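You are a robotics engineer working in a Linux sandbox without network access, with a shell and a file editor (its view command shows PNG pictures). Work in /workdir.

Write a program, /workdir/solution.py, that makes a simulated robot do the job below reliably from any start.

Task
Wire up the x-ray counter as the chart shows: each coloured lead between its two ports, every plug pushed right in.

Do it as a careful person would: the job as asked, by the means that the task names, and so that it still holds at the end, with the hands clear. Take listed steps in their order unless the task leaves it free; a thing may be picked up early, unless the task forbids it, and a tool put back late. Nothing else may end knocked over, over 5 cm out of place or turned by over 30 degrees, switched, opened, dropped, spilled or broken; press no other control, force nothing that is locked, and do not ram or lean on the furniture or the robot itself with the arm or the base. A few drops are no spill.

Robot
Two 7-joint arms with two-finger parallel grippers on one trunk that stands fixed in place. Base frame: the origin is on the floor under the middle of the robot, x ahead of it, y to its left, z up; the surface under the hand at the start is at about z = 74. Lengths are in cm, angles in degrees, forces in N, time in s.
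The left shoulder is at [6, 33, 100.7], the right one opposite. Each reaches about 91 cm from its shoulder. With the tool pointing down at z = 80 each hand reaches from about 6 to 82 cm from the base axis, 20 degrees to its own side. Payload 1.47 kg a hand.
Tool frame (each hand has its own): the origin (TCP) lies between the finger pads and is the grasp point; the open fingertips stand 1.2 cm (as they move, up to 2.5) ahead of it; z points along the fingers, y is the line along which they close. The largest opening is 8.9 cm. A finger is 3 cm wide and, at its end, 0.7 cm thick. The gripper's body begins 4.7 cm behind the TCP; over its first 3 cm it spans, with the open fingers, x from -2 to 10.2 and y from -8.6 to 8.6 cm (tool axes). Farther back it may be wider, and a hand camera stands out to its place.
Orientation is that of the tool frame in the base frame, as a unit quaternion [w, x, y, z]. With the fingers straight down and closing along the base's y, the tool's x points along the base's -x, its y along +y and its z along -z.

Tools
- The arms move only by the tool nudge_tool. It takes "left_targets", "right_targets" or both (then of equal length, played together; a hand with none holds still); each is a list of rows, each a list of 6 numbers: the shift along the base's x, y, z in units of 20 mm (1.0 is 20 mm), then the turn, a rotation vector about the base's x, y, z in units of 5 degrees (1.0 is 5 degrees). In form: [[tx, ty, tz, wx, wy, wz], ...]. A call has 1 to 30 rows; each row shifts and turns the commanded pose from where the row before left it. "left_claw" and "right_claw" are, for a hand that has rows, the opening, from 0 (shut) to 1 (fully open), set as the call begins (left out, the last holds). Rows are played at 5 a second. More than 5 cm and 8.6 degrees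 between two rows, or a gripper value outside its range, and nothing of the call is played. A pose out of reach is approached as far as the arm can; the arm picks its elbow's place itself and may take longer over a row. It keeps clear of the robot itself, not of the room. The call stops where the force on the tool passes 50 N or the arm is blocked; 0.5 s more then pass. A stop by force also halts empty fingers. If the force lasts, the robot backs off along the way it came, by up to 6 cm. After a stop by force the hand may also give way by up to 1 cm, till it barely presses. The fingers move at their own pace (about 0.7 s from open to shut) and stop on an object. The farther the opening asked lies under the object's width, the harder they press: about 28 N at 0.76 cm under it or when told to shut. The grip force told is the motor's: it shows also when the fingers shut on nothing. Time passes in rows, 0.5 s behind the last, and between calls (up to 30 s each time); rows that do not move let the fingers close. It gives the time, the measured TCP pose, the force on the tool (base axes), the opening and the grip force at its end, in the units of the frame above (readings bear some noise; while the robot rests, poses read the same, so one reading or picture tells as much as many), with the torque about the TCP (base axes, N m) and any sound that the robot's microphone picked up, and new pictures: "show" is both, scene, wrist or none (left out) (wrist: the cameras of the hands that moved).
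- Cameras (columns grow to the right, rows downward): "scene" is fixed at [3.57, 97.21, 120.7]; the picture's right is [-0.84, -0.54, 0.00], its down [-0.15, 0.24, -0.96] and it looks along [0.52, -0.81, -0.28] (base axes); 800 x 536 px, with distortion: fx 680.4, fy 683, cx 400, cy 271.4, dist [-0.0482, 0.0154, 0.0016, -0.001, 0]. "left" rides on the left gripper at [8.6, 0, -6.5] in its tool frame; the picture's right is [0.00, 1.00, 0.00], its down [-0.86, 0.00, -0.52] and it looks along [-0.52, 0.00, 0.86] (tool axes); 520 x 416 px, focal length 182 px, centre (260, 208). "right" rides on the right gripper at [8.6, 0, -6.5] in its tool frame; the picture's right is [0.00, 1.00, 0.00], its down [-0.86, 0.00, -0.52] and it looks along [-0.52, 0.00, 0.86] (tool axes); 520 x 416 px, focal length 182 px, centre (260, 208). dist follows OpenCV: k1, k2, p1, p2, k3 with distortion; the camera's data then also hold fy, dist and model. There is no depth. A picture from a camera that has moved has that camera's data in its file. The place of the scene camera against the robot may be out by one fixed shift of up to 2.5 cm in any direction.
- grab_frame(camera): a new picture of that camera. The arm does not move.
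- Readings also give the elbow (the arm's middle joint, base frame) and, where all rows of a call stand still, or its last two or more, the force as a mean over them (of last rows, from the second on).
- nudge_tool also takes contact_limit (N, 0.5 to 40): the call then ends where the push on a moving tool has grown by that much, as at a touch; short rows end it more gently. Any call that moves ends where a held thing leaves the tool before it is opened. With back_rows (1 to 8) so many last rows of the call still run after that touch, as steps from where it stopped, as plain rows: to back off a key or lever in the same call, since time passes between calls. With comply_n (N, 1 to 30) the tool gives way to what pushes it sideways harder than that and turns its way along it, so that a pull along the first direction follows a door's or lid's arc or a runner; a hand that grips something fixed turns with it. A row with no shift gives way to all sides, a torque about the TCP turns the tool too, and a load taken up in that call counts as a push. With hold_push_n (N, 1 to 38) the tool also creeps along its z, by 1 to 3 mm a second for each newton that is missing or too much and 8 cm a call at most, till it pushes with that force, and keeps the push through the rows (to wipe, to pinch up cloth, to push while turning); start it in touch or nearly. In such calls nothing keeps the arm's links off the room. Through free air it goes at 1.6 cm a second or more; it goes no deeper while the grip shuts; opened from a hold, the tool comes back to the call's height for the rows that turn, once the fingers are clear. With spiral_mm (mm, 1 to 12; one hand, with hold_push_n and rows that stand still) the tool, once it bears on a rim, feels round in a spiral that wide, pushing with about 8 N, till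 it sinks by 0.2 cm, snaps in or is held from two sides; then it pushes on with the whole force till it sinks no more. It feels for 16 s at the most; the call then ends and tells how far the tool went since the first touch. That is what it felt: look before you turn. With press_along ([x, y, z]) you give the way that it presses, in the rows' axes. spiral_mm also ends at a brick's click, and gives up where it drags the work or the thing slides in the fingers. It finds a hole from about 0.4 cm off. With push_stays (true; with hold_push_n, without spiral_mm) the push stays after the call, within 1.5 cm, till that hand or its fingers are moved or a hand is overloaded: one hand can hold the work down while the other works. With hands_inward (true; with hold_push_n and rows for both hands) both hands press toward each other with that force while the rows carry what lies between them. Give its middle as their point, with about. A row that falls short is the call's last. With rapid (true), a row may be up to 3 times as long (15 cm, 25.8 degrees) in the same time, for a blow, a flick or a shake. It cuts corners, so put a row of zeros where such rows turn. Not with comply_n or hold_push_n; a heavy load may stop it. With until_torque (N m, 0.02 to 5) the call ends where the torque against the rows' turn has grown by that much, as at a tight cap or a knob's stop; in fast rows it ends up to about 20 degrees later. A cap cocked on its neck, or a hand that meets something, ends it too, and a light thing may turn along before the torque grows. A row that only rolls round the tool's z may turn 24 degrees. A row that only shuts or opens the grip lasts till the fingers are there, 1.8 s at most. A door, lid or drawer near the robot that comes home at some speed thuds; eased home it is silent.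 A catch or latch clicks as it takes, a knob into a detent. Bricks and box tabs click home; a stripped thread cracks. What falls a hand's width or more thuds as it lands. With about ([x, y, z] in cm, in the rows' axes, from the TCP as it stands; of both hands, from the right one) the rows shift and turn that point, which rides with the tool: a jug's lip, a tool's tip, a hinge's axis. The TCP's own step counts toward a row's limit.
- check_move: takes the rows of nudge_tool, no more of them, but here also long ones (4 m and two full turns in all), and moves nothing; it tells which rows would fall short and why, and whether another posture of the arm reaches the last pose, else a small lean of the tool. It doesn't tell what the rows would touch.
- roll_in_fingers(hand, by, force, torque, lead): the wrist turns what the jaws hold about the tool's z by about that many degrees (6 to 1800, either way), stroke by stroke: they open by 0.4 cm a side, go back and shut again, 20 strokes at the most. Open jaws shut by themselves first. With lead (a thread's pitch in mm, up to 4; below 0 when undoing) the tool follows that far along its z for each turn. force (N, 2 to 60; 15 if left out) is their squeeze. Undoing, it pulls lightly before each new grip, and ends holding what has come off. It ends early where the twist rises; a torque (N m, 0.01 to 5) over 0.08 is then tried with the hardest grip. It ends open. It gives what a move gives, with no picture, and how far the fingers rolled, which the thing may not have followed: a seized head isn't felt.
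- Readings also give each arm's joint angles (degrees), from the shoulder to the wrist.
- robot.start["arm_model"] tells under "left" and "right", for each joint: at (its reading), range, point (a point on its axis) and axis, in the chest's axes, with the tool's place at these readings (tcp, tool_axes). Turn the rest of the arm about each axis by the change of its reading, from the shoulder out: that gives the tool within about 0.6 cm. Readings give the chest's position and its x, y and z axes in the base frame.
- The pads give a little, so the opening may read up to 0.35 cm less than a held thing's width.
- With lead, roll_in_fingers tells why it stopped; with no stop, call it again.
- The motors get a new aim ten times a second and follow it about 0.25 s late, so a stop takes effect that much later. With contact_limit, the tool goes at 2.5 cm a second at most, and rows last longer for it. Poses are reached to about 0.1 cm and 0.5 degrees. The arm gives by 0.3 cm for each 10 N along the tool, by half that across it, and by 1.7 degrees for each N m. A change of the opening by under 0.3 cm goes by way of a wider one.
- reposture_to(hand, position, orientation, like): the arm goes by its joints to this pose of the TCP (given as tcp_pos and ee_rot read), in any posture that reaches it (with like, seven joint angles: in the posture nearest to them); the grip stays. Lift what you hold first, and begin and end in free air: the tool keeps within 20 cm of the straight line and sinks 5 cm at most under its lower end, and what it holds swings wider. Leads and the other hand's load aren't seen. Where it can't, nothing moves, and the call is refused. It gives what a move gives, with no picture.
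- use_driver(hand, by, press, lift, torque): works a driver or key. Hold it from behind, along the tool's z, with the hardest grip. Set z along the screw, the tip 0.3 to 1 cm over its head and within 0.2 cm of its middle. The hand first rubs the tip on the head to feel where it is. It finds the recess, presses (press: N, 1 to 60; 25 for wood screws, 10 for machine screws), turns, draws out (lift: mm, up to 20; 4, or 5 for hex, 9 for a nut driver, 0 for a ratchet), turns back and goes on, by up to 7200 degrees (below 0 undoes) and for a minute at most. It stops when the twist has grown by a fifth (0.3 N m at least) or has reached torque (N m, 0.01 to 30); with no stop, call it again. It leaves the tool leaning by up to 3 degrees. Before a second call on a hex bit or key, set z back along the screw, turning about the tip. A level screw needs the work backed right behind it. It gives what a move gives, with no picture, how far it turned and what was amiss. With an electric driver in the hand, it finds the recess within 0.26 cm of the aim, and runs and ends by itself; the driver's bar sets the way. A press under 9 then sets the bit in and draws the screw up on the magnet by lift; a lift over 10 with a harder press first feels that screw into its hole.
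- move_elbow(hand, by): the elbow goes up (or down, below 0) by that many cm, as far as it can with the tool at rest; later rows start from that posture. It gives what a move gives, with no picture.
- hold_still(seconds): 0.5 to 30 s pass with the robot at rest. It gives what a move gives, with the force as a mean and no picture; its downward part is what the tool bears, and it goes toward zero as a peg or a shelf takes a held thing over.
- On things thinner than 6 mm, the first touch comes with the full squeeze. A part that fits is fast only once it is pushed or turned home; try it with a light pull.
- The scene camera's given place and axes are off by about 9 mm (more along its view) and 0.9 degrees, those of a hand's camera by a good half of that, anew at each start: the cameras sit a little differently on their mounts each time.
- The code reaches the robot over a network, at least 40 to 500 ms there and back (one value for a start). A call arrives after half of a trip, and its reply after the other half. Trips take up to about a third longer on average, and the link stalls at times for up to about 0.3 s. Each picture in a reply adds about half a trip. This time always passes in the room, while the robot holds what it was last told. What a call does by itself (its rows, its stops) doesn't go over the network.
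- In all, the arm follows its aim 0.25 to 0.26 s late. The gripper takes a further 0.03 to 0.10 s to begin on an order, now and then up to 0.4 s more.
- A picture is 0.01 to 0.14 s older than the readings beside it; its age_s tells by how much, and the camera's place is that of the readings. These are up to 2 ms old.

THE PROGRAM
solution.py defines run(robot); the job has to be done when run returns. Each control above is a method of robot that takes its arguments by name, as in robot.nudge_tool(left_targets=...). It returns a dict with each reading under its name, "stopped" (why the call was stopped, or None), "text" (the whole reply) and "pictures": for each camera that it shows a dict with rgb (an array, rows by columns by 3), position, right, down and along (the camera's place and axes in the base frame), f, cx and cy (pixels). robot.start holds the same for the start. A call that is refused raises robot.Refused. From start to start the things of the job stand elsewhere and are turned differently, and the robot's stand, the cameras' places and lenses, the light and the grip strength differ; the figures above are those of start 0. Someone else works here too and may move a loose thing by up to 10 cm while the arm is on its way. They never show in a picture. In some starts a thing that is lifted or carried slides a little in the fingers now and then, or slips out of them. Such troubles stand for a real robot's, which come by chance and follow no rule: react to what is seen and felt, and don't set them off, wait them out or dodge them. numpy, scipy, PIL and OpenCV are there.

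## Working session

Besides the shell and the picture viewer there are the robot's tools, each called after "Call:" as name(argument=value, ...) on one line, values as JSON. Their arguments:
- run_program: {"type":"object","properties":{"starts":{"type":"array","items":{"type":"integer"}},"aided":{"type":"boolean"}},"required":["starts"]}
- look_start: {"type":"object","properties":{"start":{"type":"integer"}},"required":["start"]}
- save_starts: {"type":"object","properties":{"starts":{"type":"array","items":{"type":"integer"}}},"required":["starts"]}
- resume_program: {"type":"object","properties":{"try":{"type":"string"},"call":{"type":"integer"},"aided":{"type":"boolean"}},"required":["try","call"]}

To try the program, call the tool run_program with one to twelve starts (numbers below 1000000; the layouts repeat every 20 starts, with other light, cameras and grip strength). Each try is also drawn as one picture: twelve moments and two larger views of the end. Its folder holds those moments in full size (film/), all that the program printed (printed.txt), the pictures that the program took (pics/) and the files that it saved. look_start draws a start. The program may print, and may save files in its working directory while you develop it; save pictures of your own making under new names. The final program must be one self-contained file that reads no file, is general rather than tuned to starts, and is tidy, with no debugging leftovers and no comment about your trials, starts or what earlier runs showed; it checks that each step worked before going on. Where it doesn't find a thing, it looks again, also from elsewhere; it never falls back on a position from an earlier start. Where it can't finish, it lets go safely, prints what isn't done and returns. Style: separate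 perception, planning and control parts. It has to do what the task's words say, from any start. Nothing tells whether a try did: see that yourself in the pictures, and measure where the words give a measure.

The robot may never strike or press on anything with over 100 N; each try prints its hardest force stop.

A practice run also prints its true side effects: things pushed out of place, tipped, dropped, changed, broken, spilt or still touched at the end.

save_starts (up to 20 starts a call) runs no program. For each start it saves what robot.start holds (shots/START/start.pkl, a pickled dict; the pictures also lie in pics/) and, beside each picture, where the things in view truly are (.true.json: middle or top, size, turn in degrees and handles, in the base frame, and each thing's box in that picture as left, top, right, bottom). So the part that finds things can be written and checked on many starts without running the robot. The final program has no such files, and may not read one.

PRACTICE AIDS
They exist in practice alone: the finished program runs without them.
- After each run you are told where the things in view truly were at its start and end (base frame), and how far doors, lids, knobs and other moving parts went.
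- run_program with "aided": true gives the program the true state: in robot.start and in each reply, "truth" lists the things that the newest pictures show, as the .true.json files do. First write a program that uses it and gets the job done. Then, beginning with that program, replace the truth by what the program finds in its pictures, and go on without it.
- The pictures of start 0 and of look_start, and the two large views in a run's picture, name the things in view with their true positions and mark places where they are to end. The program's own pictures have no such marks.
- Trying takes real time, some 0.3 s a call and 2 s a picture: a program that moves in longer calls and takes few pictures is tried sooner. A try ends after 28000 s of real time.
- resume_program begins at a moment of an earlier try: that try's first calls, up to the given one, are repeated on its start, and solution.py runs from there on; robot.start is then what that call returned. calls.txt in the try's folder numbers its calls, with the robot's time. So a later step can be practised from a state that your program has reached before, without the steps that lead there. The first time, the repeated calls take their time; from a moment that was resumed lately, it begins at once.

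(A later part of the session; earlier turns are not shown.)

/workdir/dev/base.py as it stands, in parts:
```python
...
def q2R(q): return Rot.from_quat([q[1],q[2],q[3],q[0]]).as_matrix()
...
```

View /workdir/tmp/a.png

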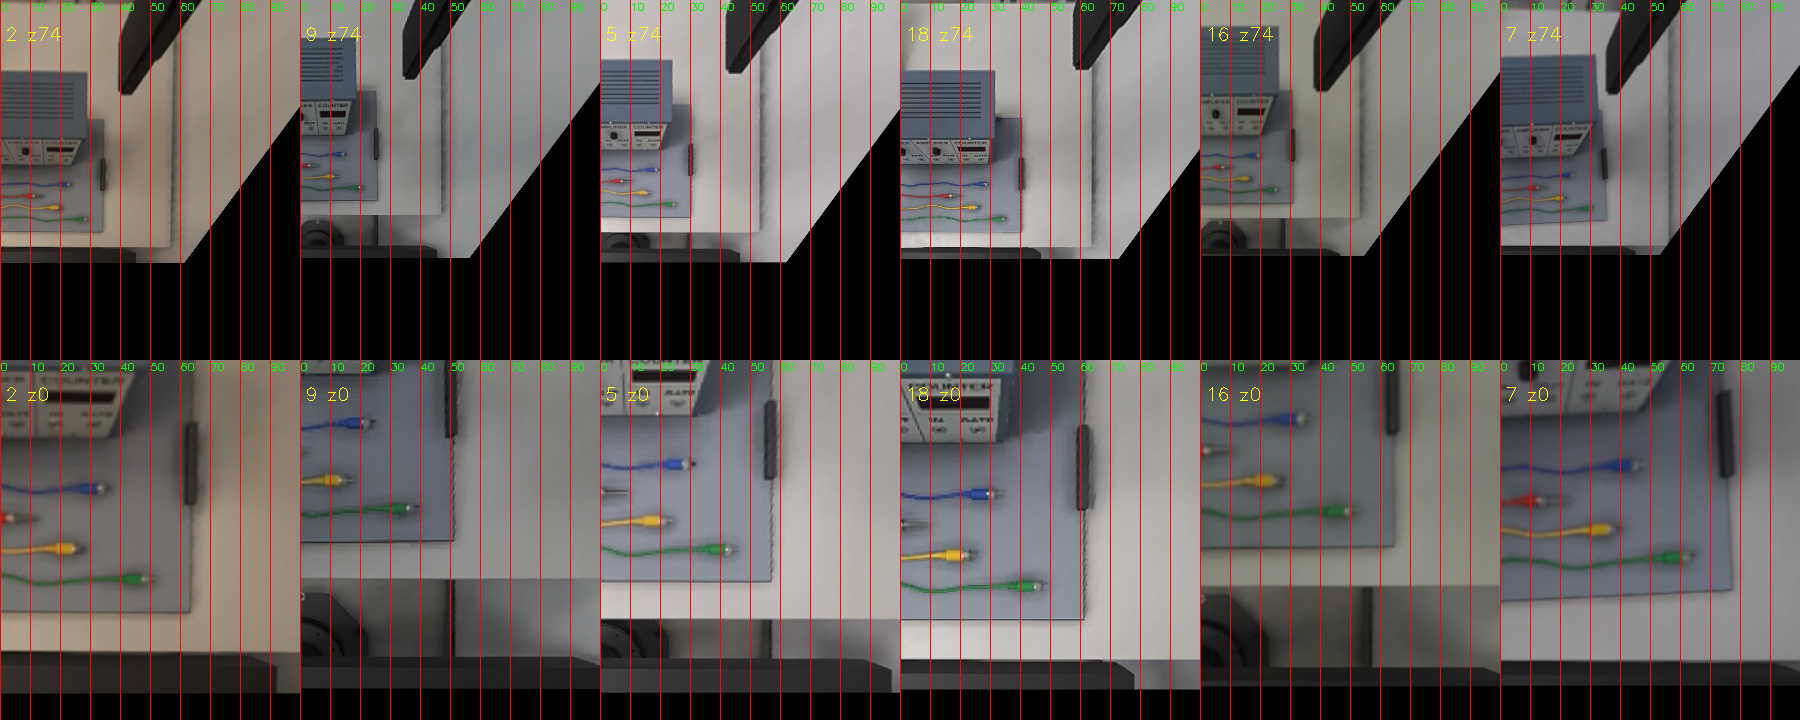

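```bash
cd /workdir; cat > dev/kin.py <<'E'
import pickle,numpy as np,sys
sys.path.insert(0,'/workdir/dev')
from base import *
class Kin:
    def __init__(s,m,chest=(0,0,100.7)):
        s.m=m; s.at=np.array(m['at']); s.P=np.array(m['point'])+chest; s.A=np.array(m['axis']); s.t=np.array(m['tcp'])+chest; s.R=np.array(m['tool_axes']).T
    def fk(s,q):
        R=np.eye(3); o=np.zeros(3); P=[];A=[]
        for i in range(7):
            p=R@s.P[i]+o; a=R@s.A[i]; P.append(p);A.append(a)
            D=Rot.from_rotvec(a*np.radians(q[i]-s.at[i])).as_matrix()
            R=D@R; o=D@(o-p)+p
        return R@s.t+o,R@s.R,np.array(P),np.array(A)
    def jac(s,q):
        t,R,P,A=s.fk(q)
        return t,R,np.vstack([np.cross(A,t-P).T,A.T])
    def go(s,q,p,R,n=30):
        q=np.array(q,float); t0,R0,_,_=s.fk(q); w=Rot.from_matrix(R@R0.T).as_rotvec(); out=[]
        for k in range(1,n+1):
            tt=t0+(p-t0)*k/n; RR=Rot.from_rotvec(w*k/n).as_matrix()@R0
            for _ in range(2):
                t,Rc,J=s.jac(q)
                q=q+np.degrees(np.linalg.pinv(J)@np.r_[tt-t,Rot.from_matrix(RR@Rc.T).as_rotvec()])
            out.append(q)
        return np.array(out)
    def swivel(s,q):
        _,_,P,A=s.fk(q); sh=P[1]; el=P[3]; wr=P[5]
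        n=(wr-sh)/np.linalg.norm(wr-sh); side=np.cross([0,0,1],n); side/=np.linalg.norm(side); up=np.cross(n,side)
        return np.degrees(np.arctan2((el-sh)@side,(el-sh)@up))
E
cat > tmp/k.py <<'E'
import sys; sys.path.insert(0,'dev')
from kin import *
np.set_printoptions(precision=1,suppress=True,linewidth=200)
for s in [2,18]:
  st=pickle.load(open(f'shots/{s}/start.pkl','rb'))
  for H in ['right','left']:
    K=Kin(st['arm_model'][H])
    D=[st]+([pickle.load(open(f'runs/007_start{s}/left0.pkl','rb'))] if H=='right' else [])+[pickle.load(open(f'runs/007_start{s}/{H}{i}.pkl','rb')) for i in range(7 if H=='right' else 4)]
    for a,b in zip(D,D[1:]):
        q=K.go(a[H+'_joint angles'],np.array(b[H+'_tcp_pos']),q2R(b[H+'_ee_rot']))[-1]
        qb=np.array(b[H+'_joint angles']); t,R,P,A=K.fk(qb)
        print(H,q-qb,'sw',round(K.swivel(a[H+'_joint angles'])),round(K.swivel(q)),round(K.swivel(qb)),'fkerr',t-b[H+'_tcp_pos'],'el',P[3],b[H+'_elbow'],A[3],K.fk(q)[2][3])
E
python3 tmp/k.py
```

```text
right [ 4.4 -1.7 -2.2 -0.2 -2.1  1.1  2.6] sw -22 -40 -36 fkerr [ 0. -0.  0.] el [ -0.9 -48.5 125.1] [-0.71, -48.47, 124.74] [-0.6  0.8  0.3] [  0.1 -49.8 124.6]
right [ 1.  -0.  -0.9 -0.1 -0.4  0.3  0.4] sw -36 -5 -5 fkerr [ 0. -0. -0.] el [  2.5 -40.7 129.2] [2.49, -40.76, 128.94] [-0.8  0.6  0.1] [  2.7 -40.8 129.2]
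right [ 1.   0.1 -0.9 -0.1  0.   0.2  0. ] sw -5 0 0 fkerr [ 0.  -0.1  0. ] el [  6.  -32.7 130.5] [5.8, -32.67, 130.56] [-0.8  0.6 -0. ] [  6.1 -32.7 130.5]
right [ 0.8 -0.1 -0.8  0.  -0.2  0.2  0. ] sw 0 0 1 fkerr [ 0.  0. -0.] el [  4.  -34.9 130.3] [3.97, -34.77, 130.25] [-0.8  0.6 -0. ] [  4.1 -35.  130.3]
right [ 0.8 -0.  -0.8 -0.  -0.2  0.1  0.2] sw 1 -6 -5 fkerr [-0.  0.  0.] el [  7.1 -35.3 130.4] [7.11, -35.3, 130.5] [-0.7  0.7  0.1] [  7.2 -35.3 130.3]
right [-0.9  0.1  0.9  0.1  0.8 -0.1 -0.6] sw -5 -15 -16 fkerr [ 0. -0. -0.] el [ -2.2 -42.7 127.6] [-2.15, -42.71, 127.56] [-0.3  0.9  0.2] [ -2.4 -42.4 127.7]
right [ 0.7 -0.  -0.7 -0.  -0.2  0.   0.2] sw -16 -1 0 fkerr [-0.  0. -0.] el [  6.5 -32.9 130.5] [6.56, -32.88, 130.67] [-0.6  0.8  0. ] [  6.6 -32.9 130.5]
right [ 0.3 -0.  -0.2  0.  -0.1  0.   0.1] sw 0 0 0 fkerr [-0.  0. -0.] el [  8.4 -31.3 130.3] [8.68, -31.36, 130.46] [-0.6  0.8  0. ] [  8.4 -31.3 130.3]
left [ 1.3 -0.2 -1.2 -0.1 -0.7  0.4  0.6] sw 23 8 7 fkerr [-0. -0. -0.] el [  4.3  40.5 129.5] [4.21, 40.49, 129.14] [ 0.8  0.6 -0.1] [  4.5  40.7 129.4]
left [ 1.1 -0.  -1.1 -0.  -0.1  0.1  0. ] sw 7 1 1 fkerr [-0.  0. -0.] el [  6.6  32.8 130.5] [6.62, 32.71, 130.83] [ 0.8  0.6 -0. ] [  6.7  32.8 130.5]
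left [ 1.1 -0.  -1.1 -0.1 -0.3  0.3  0.2] sw 1 1 1 fkerr [-0. -0. -0.] el [  5.3  34.8 130.4] [5.01, 34.64, 130.18] [ 0.8  0.6 -0. ] [  5.4  34.9 130.4]
left [-2.1  0.2  2.1  0.1  0.5 -0.1 -0.4] sw 1 6 7 fkerr [ 0.1 -0.   0.1] el [  8.1  35.3 130.3] [8.05, 35.35, 130.2] [ 0.7  0.7 -0.1] [  7.9  35.1 130.3]
right [ 3.9 -2.6 -1.  -0.5 -1.9  2.1  2.9] sw -52 -67 -62 fkerr [-0. -0. -0.] el [ -1.2 -54.7 119.7] [-1.55, -54.68, 119.42] [-0.6  0.6  0.5] [  0.  -56.  118.6]
right [ 1.2 -0.2 -0.9 -0.  -0.8  0.5  0.6] sw -62 -20 -19 fkerr [0.  0.  0.1] el [  3.8 -47.  126.9] [3.92, -46.89, 127.06] [-0.8  0.6  0.3] [  4.1 -47.2 126.8]
right [-0.8  0.1  0.9 -0.   0.3 -0.1 -0. ] sw -19 -6 -7 fkerr [-0.  -0.  -0.1] el [  5.4 -38.8 129.9] [5.38, -38.57, 129.75] [-0.8  0.6  0.1] [  5.2 -38.7 129.9]
right [ 1.3 -0.2 -1.4  0.  -0.4  0.4  0.2] sw -7 -8 -8 fkerr [0.  0.  0.1] el [  3.8 -40.4 129.4] [3.74, -40.28, 129.58] [-0.7  0.7  0.1] [  4.  -40.6 129.4]
right [ 0.  -0.   0.   0.1 -0.1 -0.1 -0. ] sw -8 -21 -21 fkerr [ 0. -0.  0.] el [  8.7 -42.5 128.8] [8.63, -41.99, 128.79] [-0.6  0.7  0.3] [  8.7 -42.5 128.8]
right [-0.4  0.1  0.3  0.1  0.3 -0.1 -0.1] sw -21 -32 -32 fkerr [ 0. -0.  0.] el [ -3.4 -48.  124.6] [-3.51, -48.22, 124.53] [-0.2  0.9  0.5] [ -3.5 -47.9 124.7]
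right [ 0.9 -0.2 -0.9  0.1 -0.3  0.1  0.3] sw -32 -7 -7 fkerr [ 0.1 -0.   0. ] el [  5.2 -37.3 130.1] [5.16, -37.47, 129.95] [-0.5  0.9  0.1] [  5.3 -37.5 130.1]
right [ 0.3  0.1 -0.3 -0.   0.1  0.1 -0. ] sw -7 -4 -4 fkerr [0. 0. 0.] el [  7.3 -34.7 130.4] [7.11, -34.65, 130.48] [-0.5  0.9  0.1] [  7.3 -34.7 130.4]
left [ 0.7  0.1 -0.7 -0.1 -0.3  0.1  0.1] sw 6 -1 -2 fkerr [-0.  0. -0.] el [  3.8  35.1 130.3] [3.8, 35.05, 130.38] [0.8 0.6 0. ] [  3.9  35.1 130.3]
left [ 0.8 -0.  -0.8  0.1 -0.  -0.   0. ] sw -2 0 0 fkerr [ 0. -0.  0.] el [  8.1  28.9 130.1] [8.22, 28.75, 129.85] [0.9 0.5 0. ] [  8.1  28.9 130.1]
left [ 0.6  0.  -0.5 -0.  -0.1 -0.   0.1] sw 0 -1 -1 fkerr [ 0.   0.1 -0. ] el [  6.9  30.4 130.3] [6.94, 30.52, 130.26] [0.8 0.5 0. ] [  7.   30.4 130.3]
left [ 0.7  0.  -0.7 -0.  -0.1  0.1 -0. ] sw -1 0 0 fkerr [ 0. -0.  0.] el [  8.4  30.6 130.3] [8.2, 30.64, 130.1] [ 0.7  0.7 -0. ] [  8.5  30.6 130.3]
```

```bash
cd /workdir; ls; ls dev tmp runs; cat dev/base.py; cat dev/kin.py; cat dev/e6.py
```

```text
dev
pics
runs
shots
solution.py
start0
tmp
dev:
base.py
e1.py
e2.py
e3.py
e4.py
e5.py
e6.py
kin.py
sheet.py

runs:
002_start3
003_start3
004_start3
005_start14
006_start3
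007_start13
007_start18
007_start2
007_start4

tmp:
a.png
b.png
c.png
g.py
k.py
m1.py
m2.py
scenes0.png
scenes1.png
scenes2.png
scenes3.png
scenes4.png
sim.py
t1.py
w.py
x3.pkl
import pickle, time
import numpy as np, cv2
from scipy.spatial.transform import Rotation as Rot

def q2R(q): return Rot.from_quat([q[1],q[2],q[3],q[0]]).as_matrix()
def R2q(R):
    q=Rot.from_matrix(R).as_quat(); return [float(q[3]),float(q[0]),float(q[1]),float(q[2])]
DOWN=np.diag([-1.,1,-1])
def toolR(yaw,tilt,roll=0):
    return Rot.from_euler('z',yaw,degrees=True).as_matrix()@Rot.from_euler('x',roll,degrees=True).as_matrix()@Rot.from_euler('y',-tilt,degrees=True).as_matrix()@DOWN
class Bot:
    def __init__(s,robot):
        s.r=robot; s.last=robot.start; s.log=[]; s.n=0
    def pose(s,h): return np.array(s.last[h+'_tcp_pos'],float), q2R(s.last[h+'_ee_rot'])
    def rows(s,h,p,R,step=4.0,ang=8.0,n=None):
        p0,R0=s.pose(h); d=np.array(p)-p0; w=Rot.from_matrix(R@R0.T).as_rotvec(degrees=True)
        n=n or int(max(1,np.ceil(np.linalg.norm(d)/step),np.ceil(np.linalg.norm(w)/ang)))
        return [list(map(float,np.r_[d/n/2,w/n/5]))]*n
    def nudge(s,h,rows,claw=None,**k):
        a={h+'_targets':rows}
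        if claw is not None: a[h+'_claw']=claw
        t=time.time()
        s.last=s.r.nudge_tool(**a,**k)
        s.show(h)
        ex=[x for x in s.last['text'].split('\n') if not x.startswith(('left_','right_','clock','chest','left joints','right joints'))]
        if ex: print('     >>',ex)
        return s.last
    def show(s,h,tag=''):
        l=s.last
        print(tag,h,'t',l['clock'],'p',l[h+'_tcp_pos'],'F',l[h+'_ft_force'],'M',l[h+'_moment'],'w',l[h+'_gripper_width'],l[h+'_gripper_force'],'q',np.round(Rot.from_matrix(s.pose(h)[1]@DOWN).as_euler('yxz',degrees=True),1))
    def go(s,h,p,R,claw=None,step=4.0,ang=8.0,**k):
        rows=s.rows(h,p,R,step,ang)+[[0.]*6]*k.pop('settle',3)
        for i in range(0,len(rows),30):
            s.nudge(h,rows[i:i+30],claw,**k)
        return s.last
    def pic(s,cam,name):
        o=s.r.grab_frame(camera=cam)
        d={k:v for k,v in o.items()}
        if 'left_tcp_pos' not in d: d['last']={k:v for k,v in s.last.items() if k!='pictures'}
        pickle.dump(d,open(f'{name}.pkl','wb'))
        return o

    def hold(s,h,t=0.5):
        s.last=s.r.hold_still(seconds=t); s.show(h,'hold')
def truth(o,name):
    return [t for t in o['truth'] if t['name']==name]

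def fine(b,h,p,R,tol=0.04,n=5):
    for i in range(n):
        p0,R0=b.pose(h)
        if np.linalg.norm(p0-p)<tol and np.linalg.norm(Rot.from_matrix(R@R0.T).as_rotvec(degrees=True))<0.3: break
        b.go(h,p,R,settle=2)
import pickle,numpy as np,sys
sys.path.insert(0,'/workdir/dev')
from base import *
class Kin:
    def __init__(s,m,chest=(0,0,100.7)):
        s.m=m; s.at=np.array(m['at']); s.P=np.array(m['point'])+chest; s.A=np.array(m['axis']); s.t=np.array(m['tcp'])+chest; s.R=np.array(m['tool_axes']).T
    def fk(s,q):
        R=np.eye(3); o=np.zeros(3); P=[];A=[]
        for i in range(7):
            p=R@s.P[i]+o; a=R@s.A[i]; P.append(p);A.append(a)
            D=Rot.from_rotvec(a*np.radians(q[i]-s.at[i])).as_matrix()
            R=D@R; o=D@(o-p)+p
        return R@s.t+o,R@s.R,np.array(P),np.array(A)
    def jac(s,q):
        t,R,P,A=s.fk(q)
        return t,R,np.vstack([np.cross(A,t-P).T,A.T])
    def go(s,q,p,R,n=30):
        q=np.array(q,float); t0,R0,_,_=s.fk(q); w=Rot.from_matrix(R@R0.T).as_rotvec(); out=[]
        for k in range(1,n+1):
            tt=t0+(p-t0)*k/n; RR=Rot.from_rotvec(w*k/n).as_matrix()@R0
            for _ in range(2):
                t,Rc,J=s.jac(q)
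                q=q+np.degrees(np.linalg.pinv(J)@np.r_[tt-t,Rot.from_matrix(RR@Rc.T).as_rotvec()])
            out.append(q)
        return np.array(out)
    def swivel(s,q):
        _,_,P,A=s.fk(q); sh=P[1]; el=P[3]; wr=P[5]
        n=(wr-sh)/np.linalg.norm(wr-sh); side=np.cross([0,0,1],n); side/=np.linalg.norm(side); up=np.cross(n,side)
        return np.degrees(np.arctan2((el-sh)@side,(el-sh)@up))
def run(robot):
    b=Bot(robot)
    t0=time.time()
    T=robot.start['truth']
    cr=[t for t in T if t['name']=='module crate'][0]
    g=sorted([t for t in T if t['name']=='green plug'],key=lambda t:t['centre'][1])
    v=np.array(g[1]['centre'][:2])-np.array(g[0]['centre'][:2])
    yaw=np.degrees(np.arctan2(-v[0],v[1])); Z=Rot.from_euler('z',yaw,degrees=True).as_matrix()
    O=np.array([*cr['centre'][:2],74.8])+Z@[-6.4,0,0]
    m=np.array([8.6,0,-6.5])
    def view(bT,yaw,e,roll,r):
        R=toolR(yaw,90-e-26,roll)
        d=R@np.array([-np.sin(np.radians(26)),0,np.cos(np.radians(26))])
        c=np.array([0,bT,5])-r*d
        return O+Z@(c-R@m),Z@R
    def shot(H,p,R,name,claw=None):
        b.go(H,p,R,claw=claw,step=4.5,ang=8.4,settle=2,show='wrist')
        pickle.dump(b.last,open(name+'.pkl','wb'))
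    b.go('right',[33,-36,106],toolR(0,0),claw=0.3)
    for H,s,bT in [('left',1,13),('right',-1,0)]:
        for i,v in enumerate([(bT,0,42,0,28),(bT,-15*s,25,20*s,20),(bT,30*s,30,-20*s,21),(bT,0,56,0,25)]):
            shot(H,*view(*v),f'{H}{i}',claw=0.3)
        if s==1:
            shot(H,O+Z@[-5,30,28],Z@toolR(0,42),'chart')
        bb=26 if s==1 else -12
        shot(H,O+Z@[-11,bb+3*s,14],Z@toolR(90*s,-10),f'{H}4')
        shot(H,O+Z@[-13.5,(23.3 if s==1 else -11.3),7],Z@toolR(90*s,18),f'{H}5')
        shot(H,O+Z@[-13.5,(23.3 if s==1 else -11.3),3.8],Z@toolR(90*s,18),f'{H}6')
        b.go(H,O+Z@[-13.5,(23.3 if s==1 else -11.3),14],Z@toolR(90*s,10))
        if s==1: b.go(H,[33,36,106],toolR(30,0))
    pickle.dump((O,yaw),open('rig.pkl','wb'))
    print('real',time.time()-t0)
```

```bash
cd /workdir; cat tmp/m2.py; cat dev/sheet.py; cat shots/0/pics/*scene*.true.json | head -150
```

```text
import pickle,numpy as np,cv2,sys
sys.path.insert(0,'dev')
from base import *
from scipy.optimize import least_squares
from scipy import ndimage as ni
D={n:pickle.load(open(f'runs/002_start3/{n}.pkl','rb'))['pictures']['left'] for n in ['a0','a1','a2','a3','a4','a5','a6','a7','a8']}
def cam(p,x):
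    C=np.array([p['right'],p['down'],p['along']]).T
    return p['position']+C@x[:3], C@Rot.from_rotvec(x[3:6]).as_matrix()
def proj(p,x,P):
    o,C=cam(p,x); q=(P-o)@C
    return q[...,:2]/q[...,2:]*p['f']+[p['cx']-.5,p['cy']-.5], q[...,2]
def blobs(p):
    g=p['rgb'].astype(float).mean(2)
    bg=ni.grey_closing(g,size=(25,25))
    m=g<0.5*bg
    lab,n=ni.label(m); out=[]
    for i,sl in enumerate(ni.find_objects(lab)):
        mm=lab==i+1; a=mm.sum()
        if a<4 or a>300: continue
        mm=ni.binary_dilation(mm,iterations=1)
        w=np.clip(0.7-g/bg,0,0.35)*mm
        ys,xs=np.nonzero(mm); ww=w[ys,xs]
        c=np.array([xs@ww,ys@ww])/ww.sum()
        cov=np.cov(np.array([xs,ys]),aweights=ww+1e-9,bias=True)
        fill=a/(4*np.pi*np.sqrt(np.linalg.det(cov)))
        if fill>0.75: out.append(c)
    return np.array(out)
S=np.array([[50.5,25.1,79.5],[50.5,20.9,79.5]]+[[49.5,2+v,79.5] for v in [3.75,-2.6,-6.9,-11.1,-15.4,-19.6,-23.9]])
x=np.zeros(6)
B={n:blobs(p) for n,p in D.items()}
for it,thr in enumerate([12,8,4,2.5]):
    obs=[]
    for n,p in D.items():
        uv,z=proj(p,x,S)
        for i in range(9):
            if z[i]<1 or not len(B[n]): continue
            d=np.linalg.norm(B[n]-uv[i],axis=1)
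            if d.min()<thr: obs.append((n,i,B[n][d.argmin()]))
    def res(v):
        P=v[6:].reshape(9,3)
        return np.r_[np.concatenate([proj(D[n],v[:6],P[i])[0]-uv for n,i,uv in obs]),v[:3]/5,v[3:6]*10,(P-S).ravel()*.01]
    r=least_squares(res,np.r_[x,S.ravel()],loss='soft_l1',f_scale=0.5)
    x=r.x[:6]; S=r.x[6:].reshape(9,3)
    print(len(obs),np.sqrt(np.mean(r.fun[:2*len(obs)]**2)),x)
print(np.round(S-[46.5,2,0],2))
for (n,i,uv),e in zip(obs,r.fun[:2*len(obs)].reshape(-1,2)): print(n,i,np.round(e,2),end='; ')
def tri(ob):
    return np.round(least_squares(lambda P:np.concatenate([proj(D[n],x,P)[0]-np.array(uv) for n,uv in ob]),[48,0,80.]).x-[46.5,2,0],2)
print('knob face analyser',tri([('a3',(459/1.6,(1218-666)/1.6)),('a5',((1278-832)/1.6,(1095-666)/1.6))]))
print('knob face amp',tri([('a3',(250/1.6,(1218-666)/1.6)),('a5',((1157-832)/1.6,(1095-666)/1.6))]))
def onz(n,uv,z):
    o,C=cam(D[n],x); d=C@np.r_[(np.array(uv)-[259.5,207.5])/D[n]['f'],1]; return np.round(o+d*(z-o[2])/d[2]-[46.5,2,0],2)
for nm,(u,v),z in [('boot',(268,428),75.5),('rearL',(213,540),75.5),('rearR',(327,540),75.5),('frontL',(213,712),75.5),('collar',(211,775),75.5),('tip',(268,1015),75.5),('pinL',(243,900),75.5),('pinR',(292,900),75.5)]:
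    print(nm,onz('a8',(210+u/6-.5,150+(v-360)/6-.5),z))
for nm,(u,v),z in [('boot',(1242,523),75.5),('rearL',(1181,630),75.5),('rearR',(1302,630),75.5),('frontL',(1181,806),75.5),('collar',(1181,870),75.5),('tip',(1240,940),75.5),('cabL',(1215,400),75.3),('cabR',(1253,400),75.3)]:
    print(nm,onz('a7',(210+(u-960)/6-.5,150+(v-360)/6-.5),z))
pickle.dump(x,open('tmp/x3.pkl','wb'))
import pickle,numpy as np,cv2,sys
run=sys.argv[1]; z=float(sys.argv[2]); cols=int(sys.argv[3]); names=sys.argv[4:]
ims=[]
for n in names:
    i=list(pickle.load(open(f'runs/{run}/{n}.pkl','rb'))['pictures'].values())[0]['rgb'][:,:,::-1]
    i=cv2.resize(i,(int(520*z),int(416*z)),interpolation=cv2.INTER_CUBIC); cv2.putText(i,n,(5,20),0,.7,(0,0,255),2); ims.append(i)
while len(ims)%cols: ims.append(ims[0]*0)
cv2.imwrite('tmp/a.png',np.vstack([np.hstack(ims[i:i+cols]) for i in range(0,len(ims),cols)]))
{"time_s": 0.0, "things": [{"name": "red lead", "centre": [39.4, 8.3, 75.1], "corners": [[38.9, 26.3, 75.5], [39.8, -9.7, 75.5], [39.8, -9.7, 75.5], [38.9, 26.3, 75.5]], "top_z": 75.5, "box": [489, 344, 576, 437]}, {"name": "red plug", "centre": [38.8, 29.6, 75.5], "size": [1.4, 1.4, 7.0], "yaw": 2.0, "tilt": 90, "foot_top_z": [74.8, 76.2], "box": [462, 434, 490, 464]}, {"name": "red plug", "centre": [39.9, -13.0, 75.5], "size": [1.4, 1.4, 7.0], "yaw": 2.0, "tilt": 90, "foot_top_z": [74.8, 76.2], "box": [573, 331, 588, 346]}, {"name": "green lead", "centre": [32.1, 1.1, 75.1], "corners": [[31.5, 28.6, 75.5], [32.8, -26.4, 75.5], [32.8, -26.4, 75.5], [31.5, 28.6, 75.5]], "top_z": 75.5, "box": [535, 322, 642, 461]}, {"name": "green plug", "centre": [31.4, 30.9, 75.5], "size": [1.4, 1.4, 5.0], "yaw": 3.0, "tilt": 90, "foot_top_z": [74.8, 76.2], "box": [517, 460, 538, 483]}, {"name": "green plug", "centre":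 [32.9, -28.7, 75.5], "size": [1.4, 1.4, 5.0], "yaw": 2.0, "tilt": 90, "foot_top_z": [74.8, 76.2], "box": [639, 313, 649, 324]}, {"name": "blue lead", "centre": [43.4, -4.6, 75.1], "corners": [[43.0, 11.4, 75.5], [43.8, -20.6, 75.5], [43.8, -20.6, 75.5], [43.0, 11.4, 75.5]], "top_z": 75.5, "box": [508, 321, 575, 386]}, {"name": "blue plug", "centre": [42.9, 13.6, 75.5], "size": [1.4, 1.4, 5.0], "yaw": 2.0, "tilt": 90, "foot_top_z": [74.8, 76.2], "box": [492, 384, 510, 400]}, {"name": "blue plug", "centre": [43.8, -22.9, 75.5], "size": [1.4, 1.4, 5.0], "yaw": 2.0, "tilt": 90, "foot_top_z": [74.8, 76.2], "box": [572, 312, 583, 323]}, {"name": "yellow lead", "centre": [35.9, -1.8, 75.1], "corners": [[35.5, 14.2, 75.5], [36.3, -17.8, 75.5], [36.3, -17.8, 75.5], [35.5, 14.2, 75.5]], "top_z": 75.5, "box": [548, 333, 609, 406]}, {"name": "yellow plug", "centre": [35.5, 16.5, 75.5], "size": [1.4, 1.4, 5.0], "yaw": -179.0, "tilt": 90, "foot_top_z": [74.8, 76.2], "box": [533, 404, 550, 422]}, {"name": "yellow plug", "centre": [36.4, -20.1, 75.5], "size": [1.4, 1.4, 5.0], "yaw": 2.0, "tilt": 90, "foot_top_z": [74.8, 76.2], "box": [607, 323, 618, 335]}, {"name": "module crate", "centre": [56.0, -7.3, 82.8], "size": [36.0, 15.2, 16.0], "yaw": -89.0, "tilt": 0, "foot_top_z": [74.8, 90.8], "box": [397, 226, 555, 375]}, {"name": "point detector", "centre": [55.8, 22.7, 80.1], "size": [12.0, 14.0, 10.6], "yaw": -89.0, "tilt": 0, "foot_top_z": [74.8, 85.4], "box": [331, 324, 454, 429]}, {"name": "counter board", "centre": [46.3, 1.4, 75.4], "size": [74.0, 37.0, 2.8], "yaw": -89.0, "tilt": 0, "foot_top_z": [74.0, 76.8], "box": [278, 290, 673, 527]}]}
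```

View /workdir/start0/pics/000_scene.png

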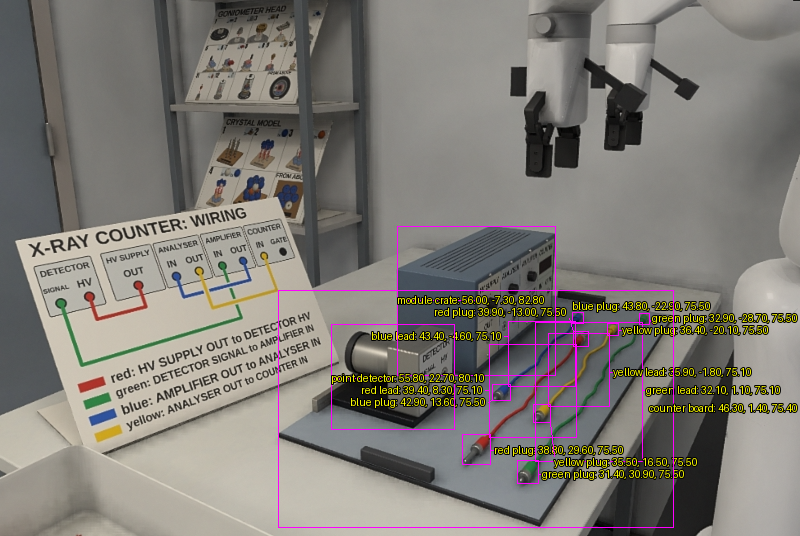

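```bash
cd /workdir; python dev/sheet.py 007_start4 1 3 left0 left1 left2 left3 left4 left5 left6 chart right0 right4 right5 right6; python - <<'E'
import cv2,pickle,numpy as np
ims=[]
for s in [0,4,9]:
    d=pickle.load(open(f'shots/{s}/start.pkl','rb'))
    ims.append(np.hstack([d['pictures'][c]['rgb'][:,:,::-1] for c in ['left','right']]))
cv2.imwrite('tmp/b.png',np.vstack(ims))
E
```

```text
(no output)
```

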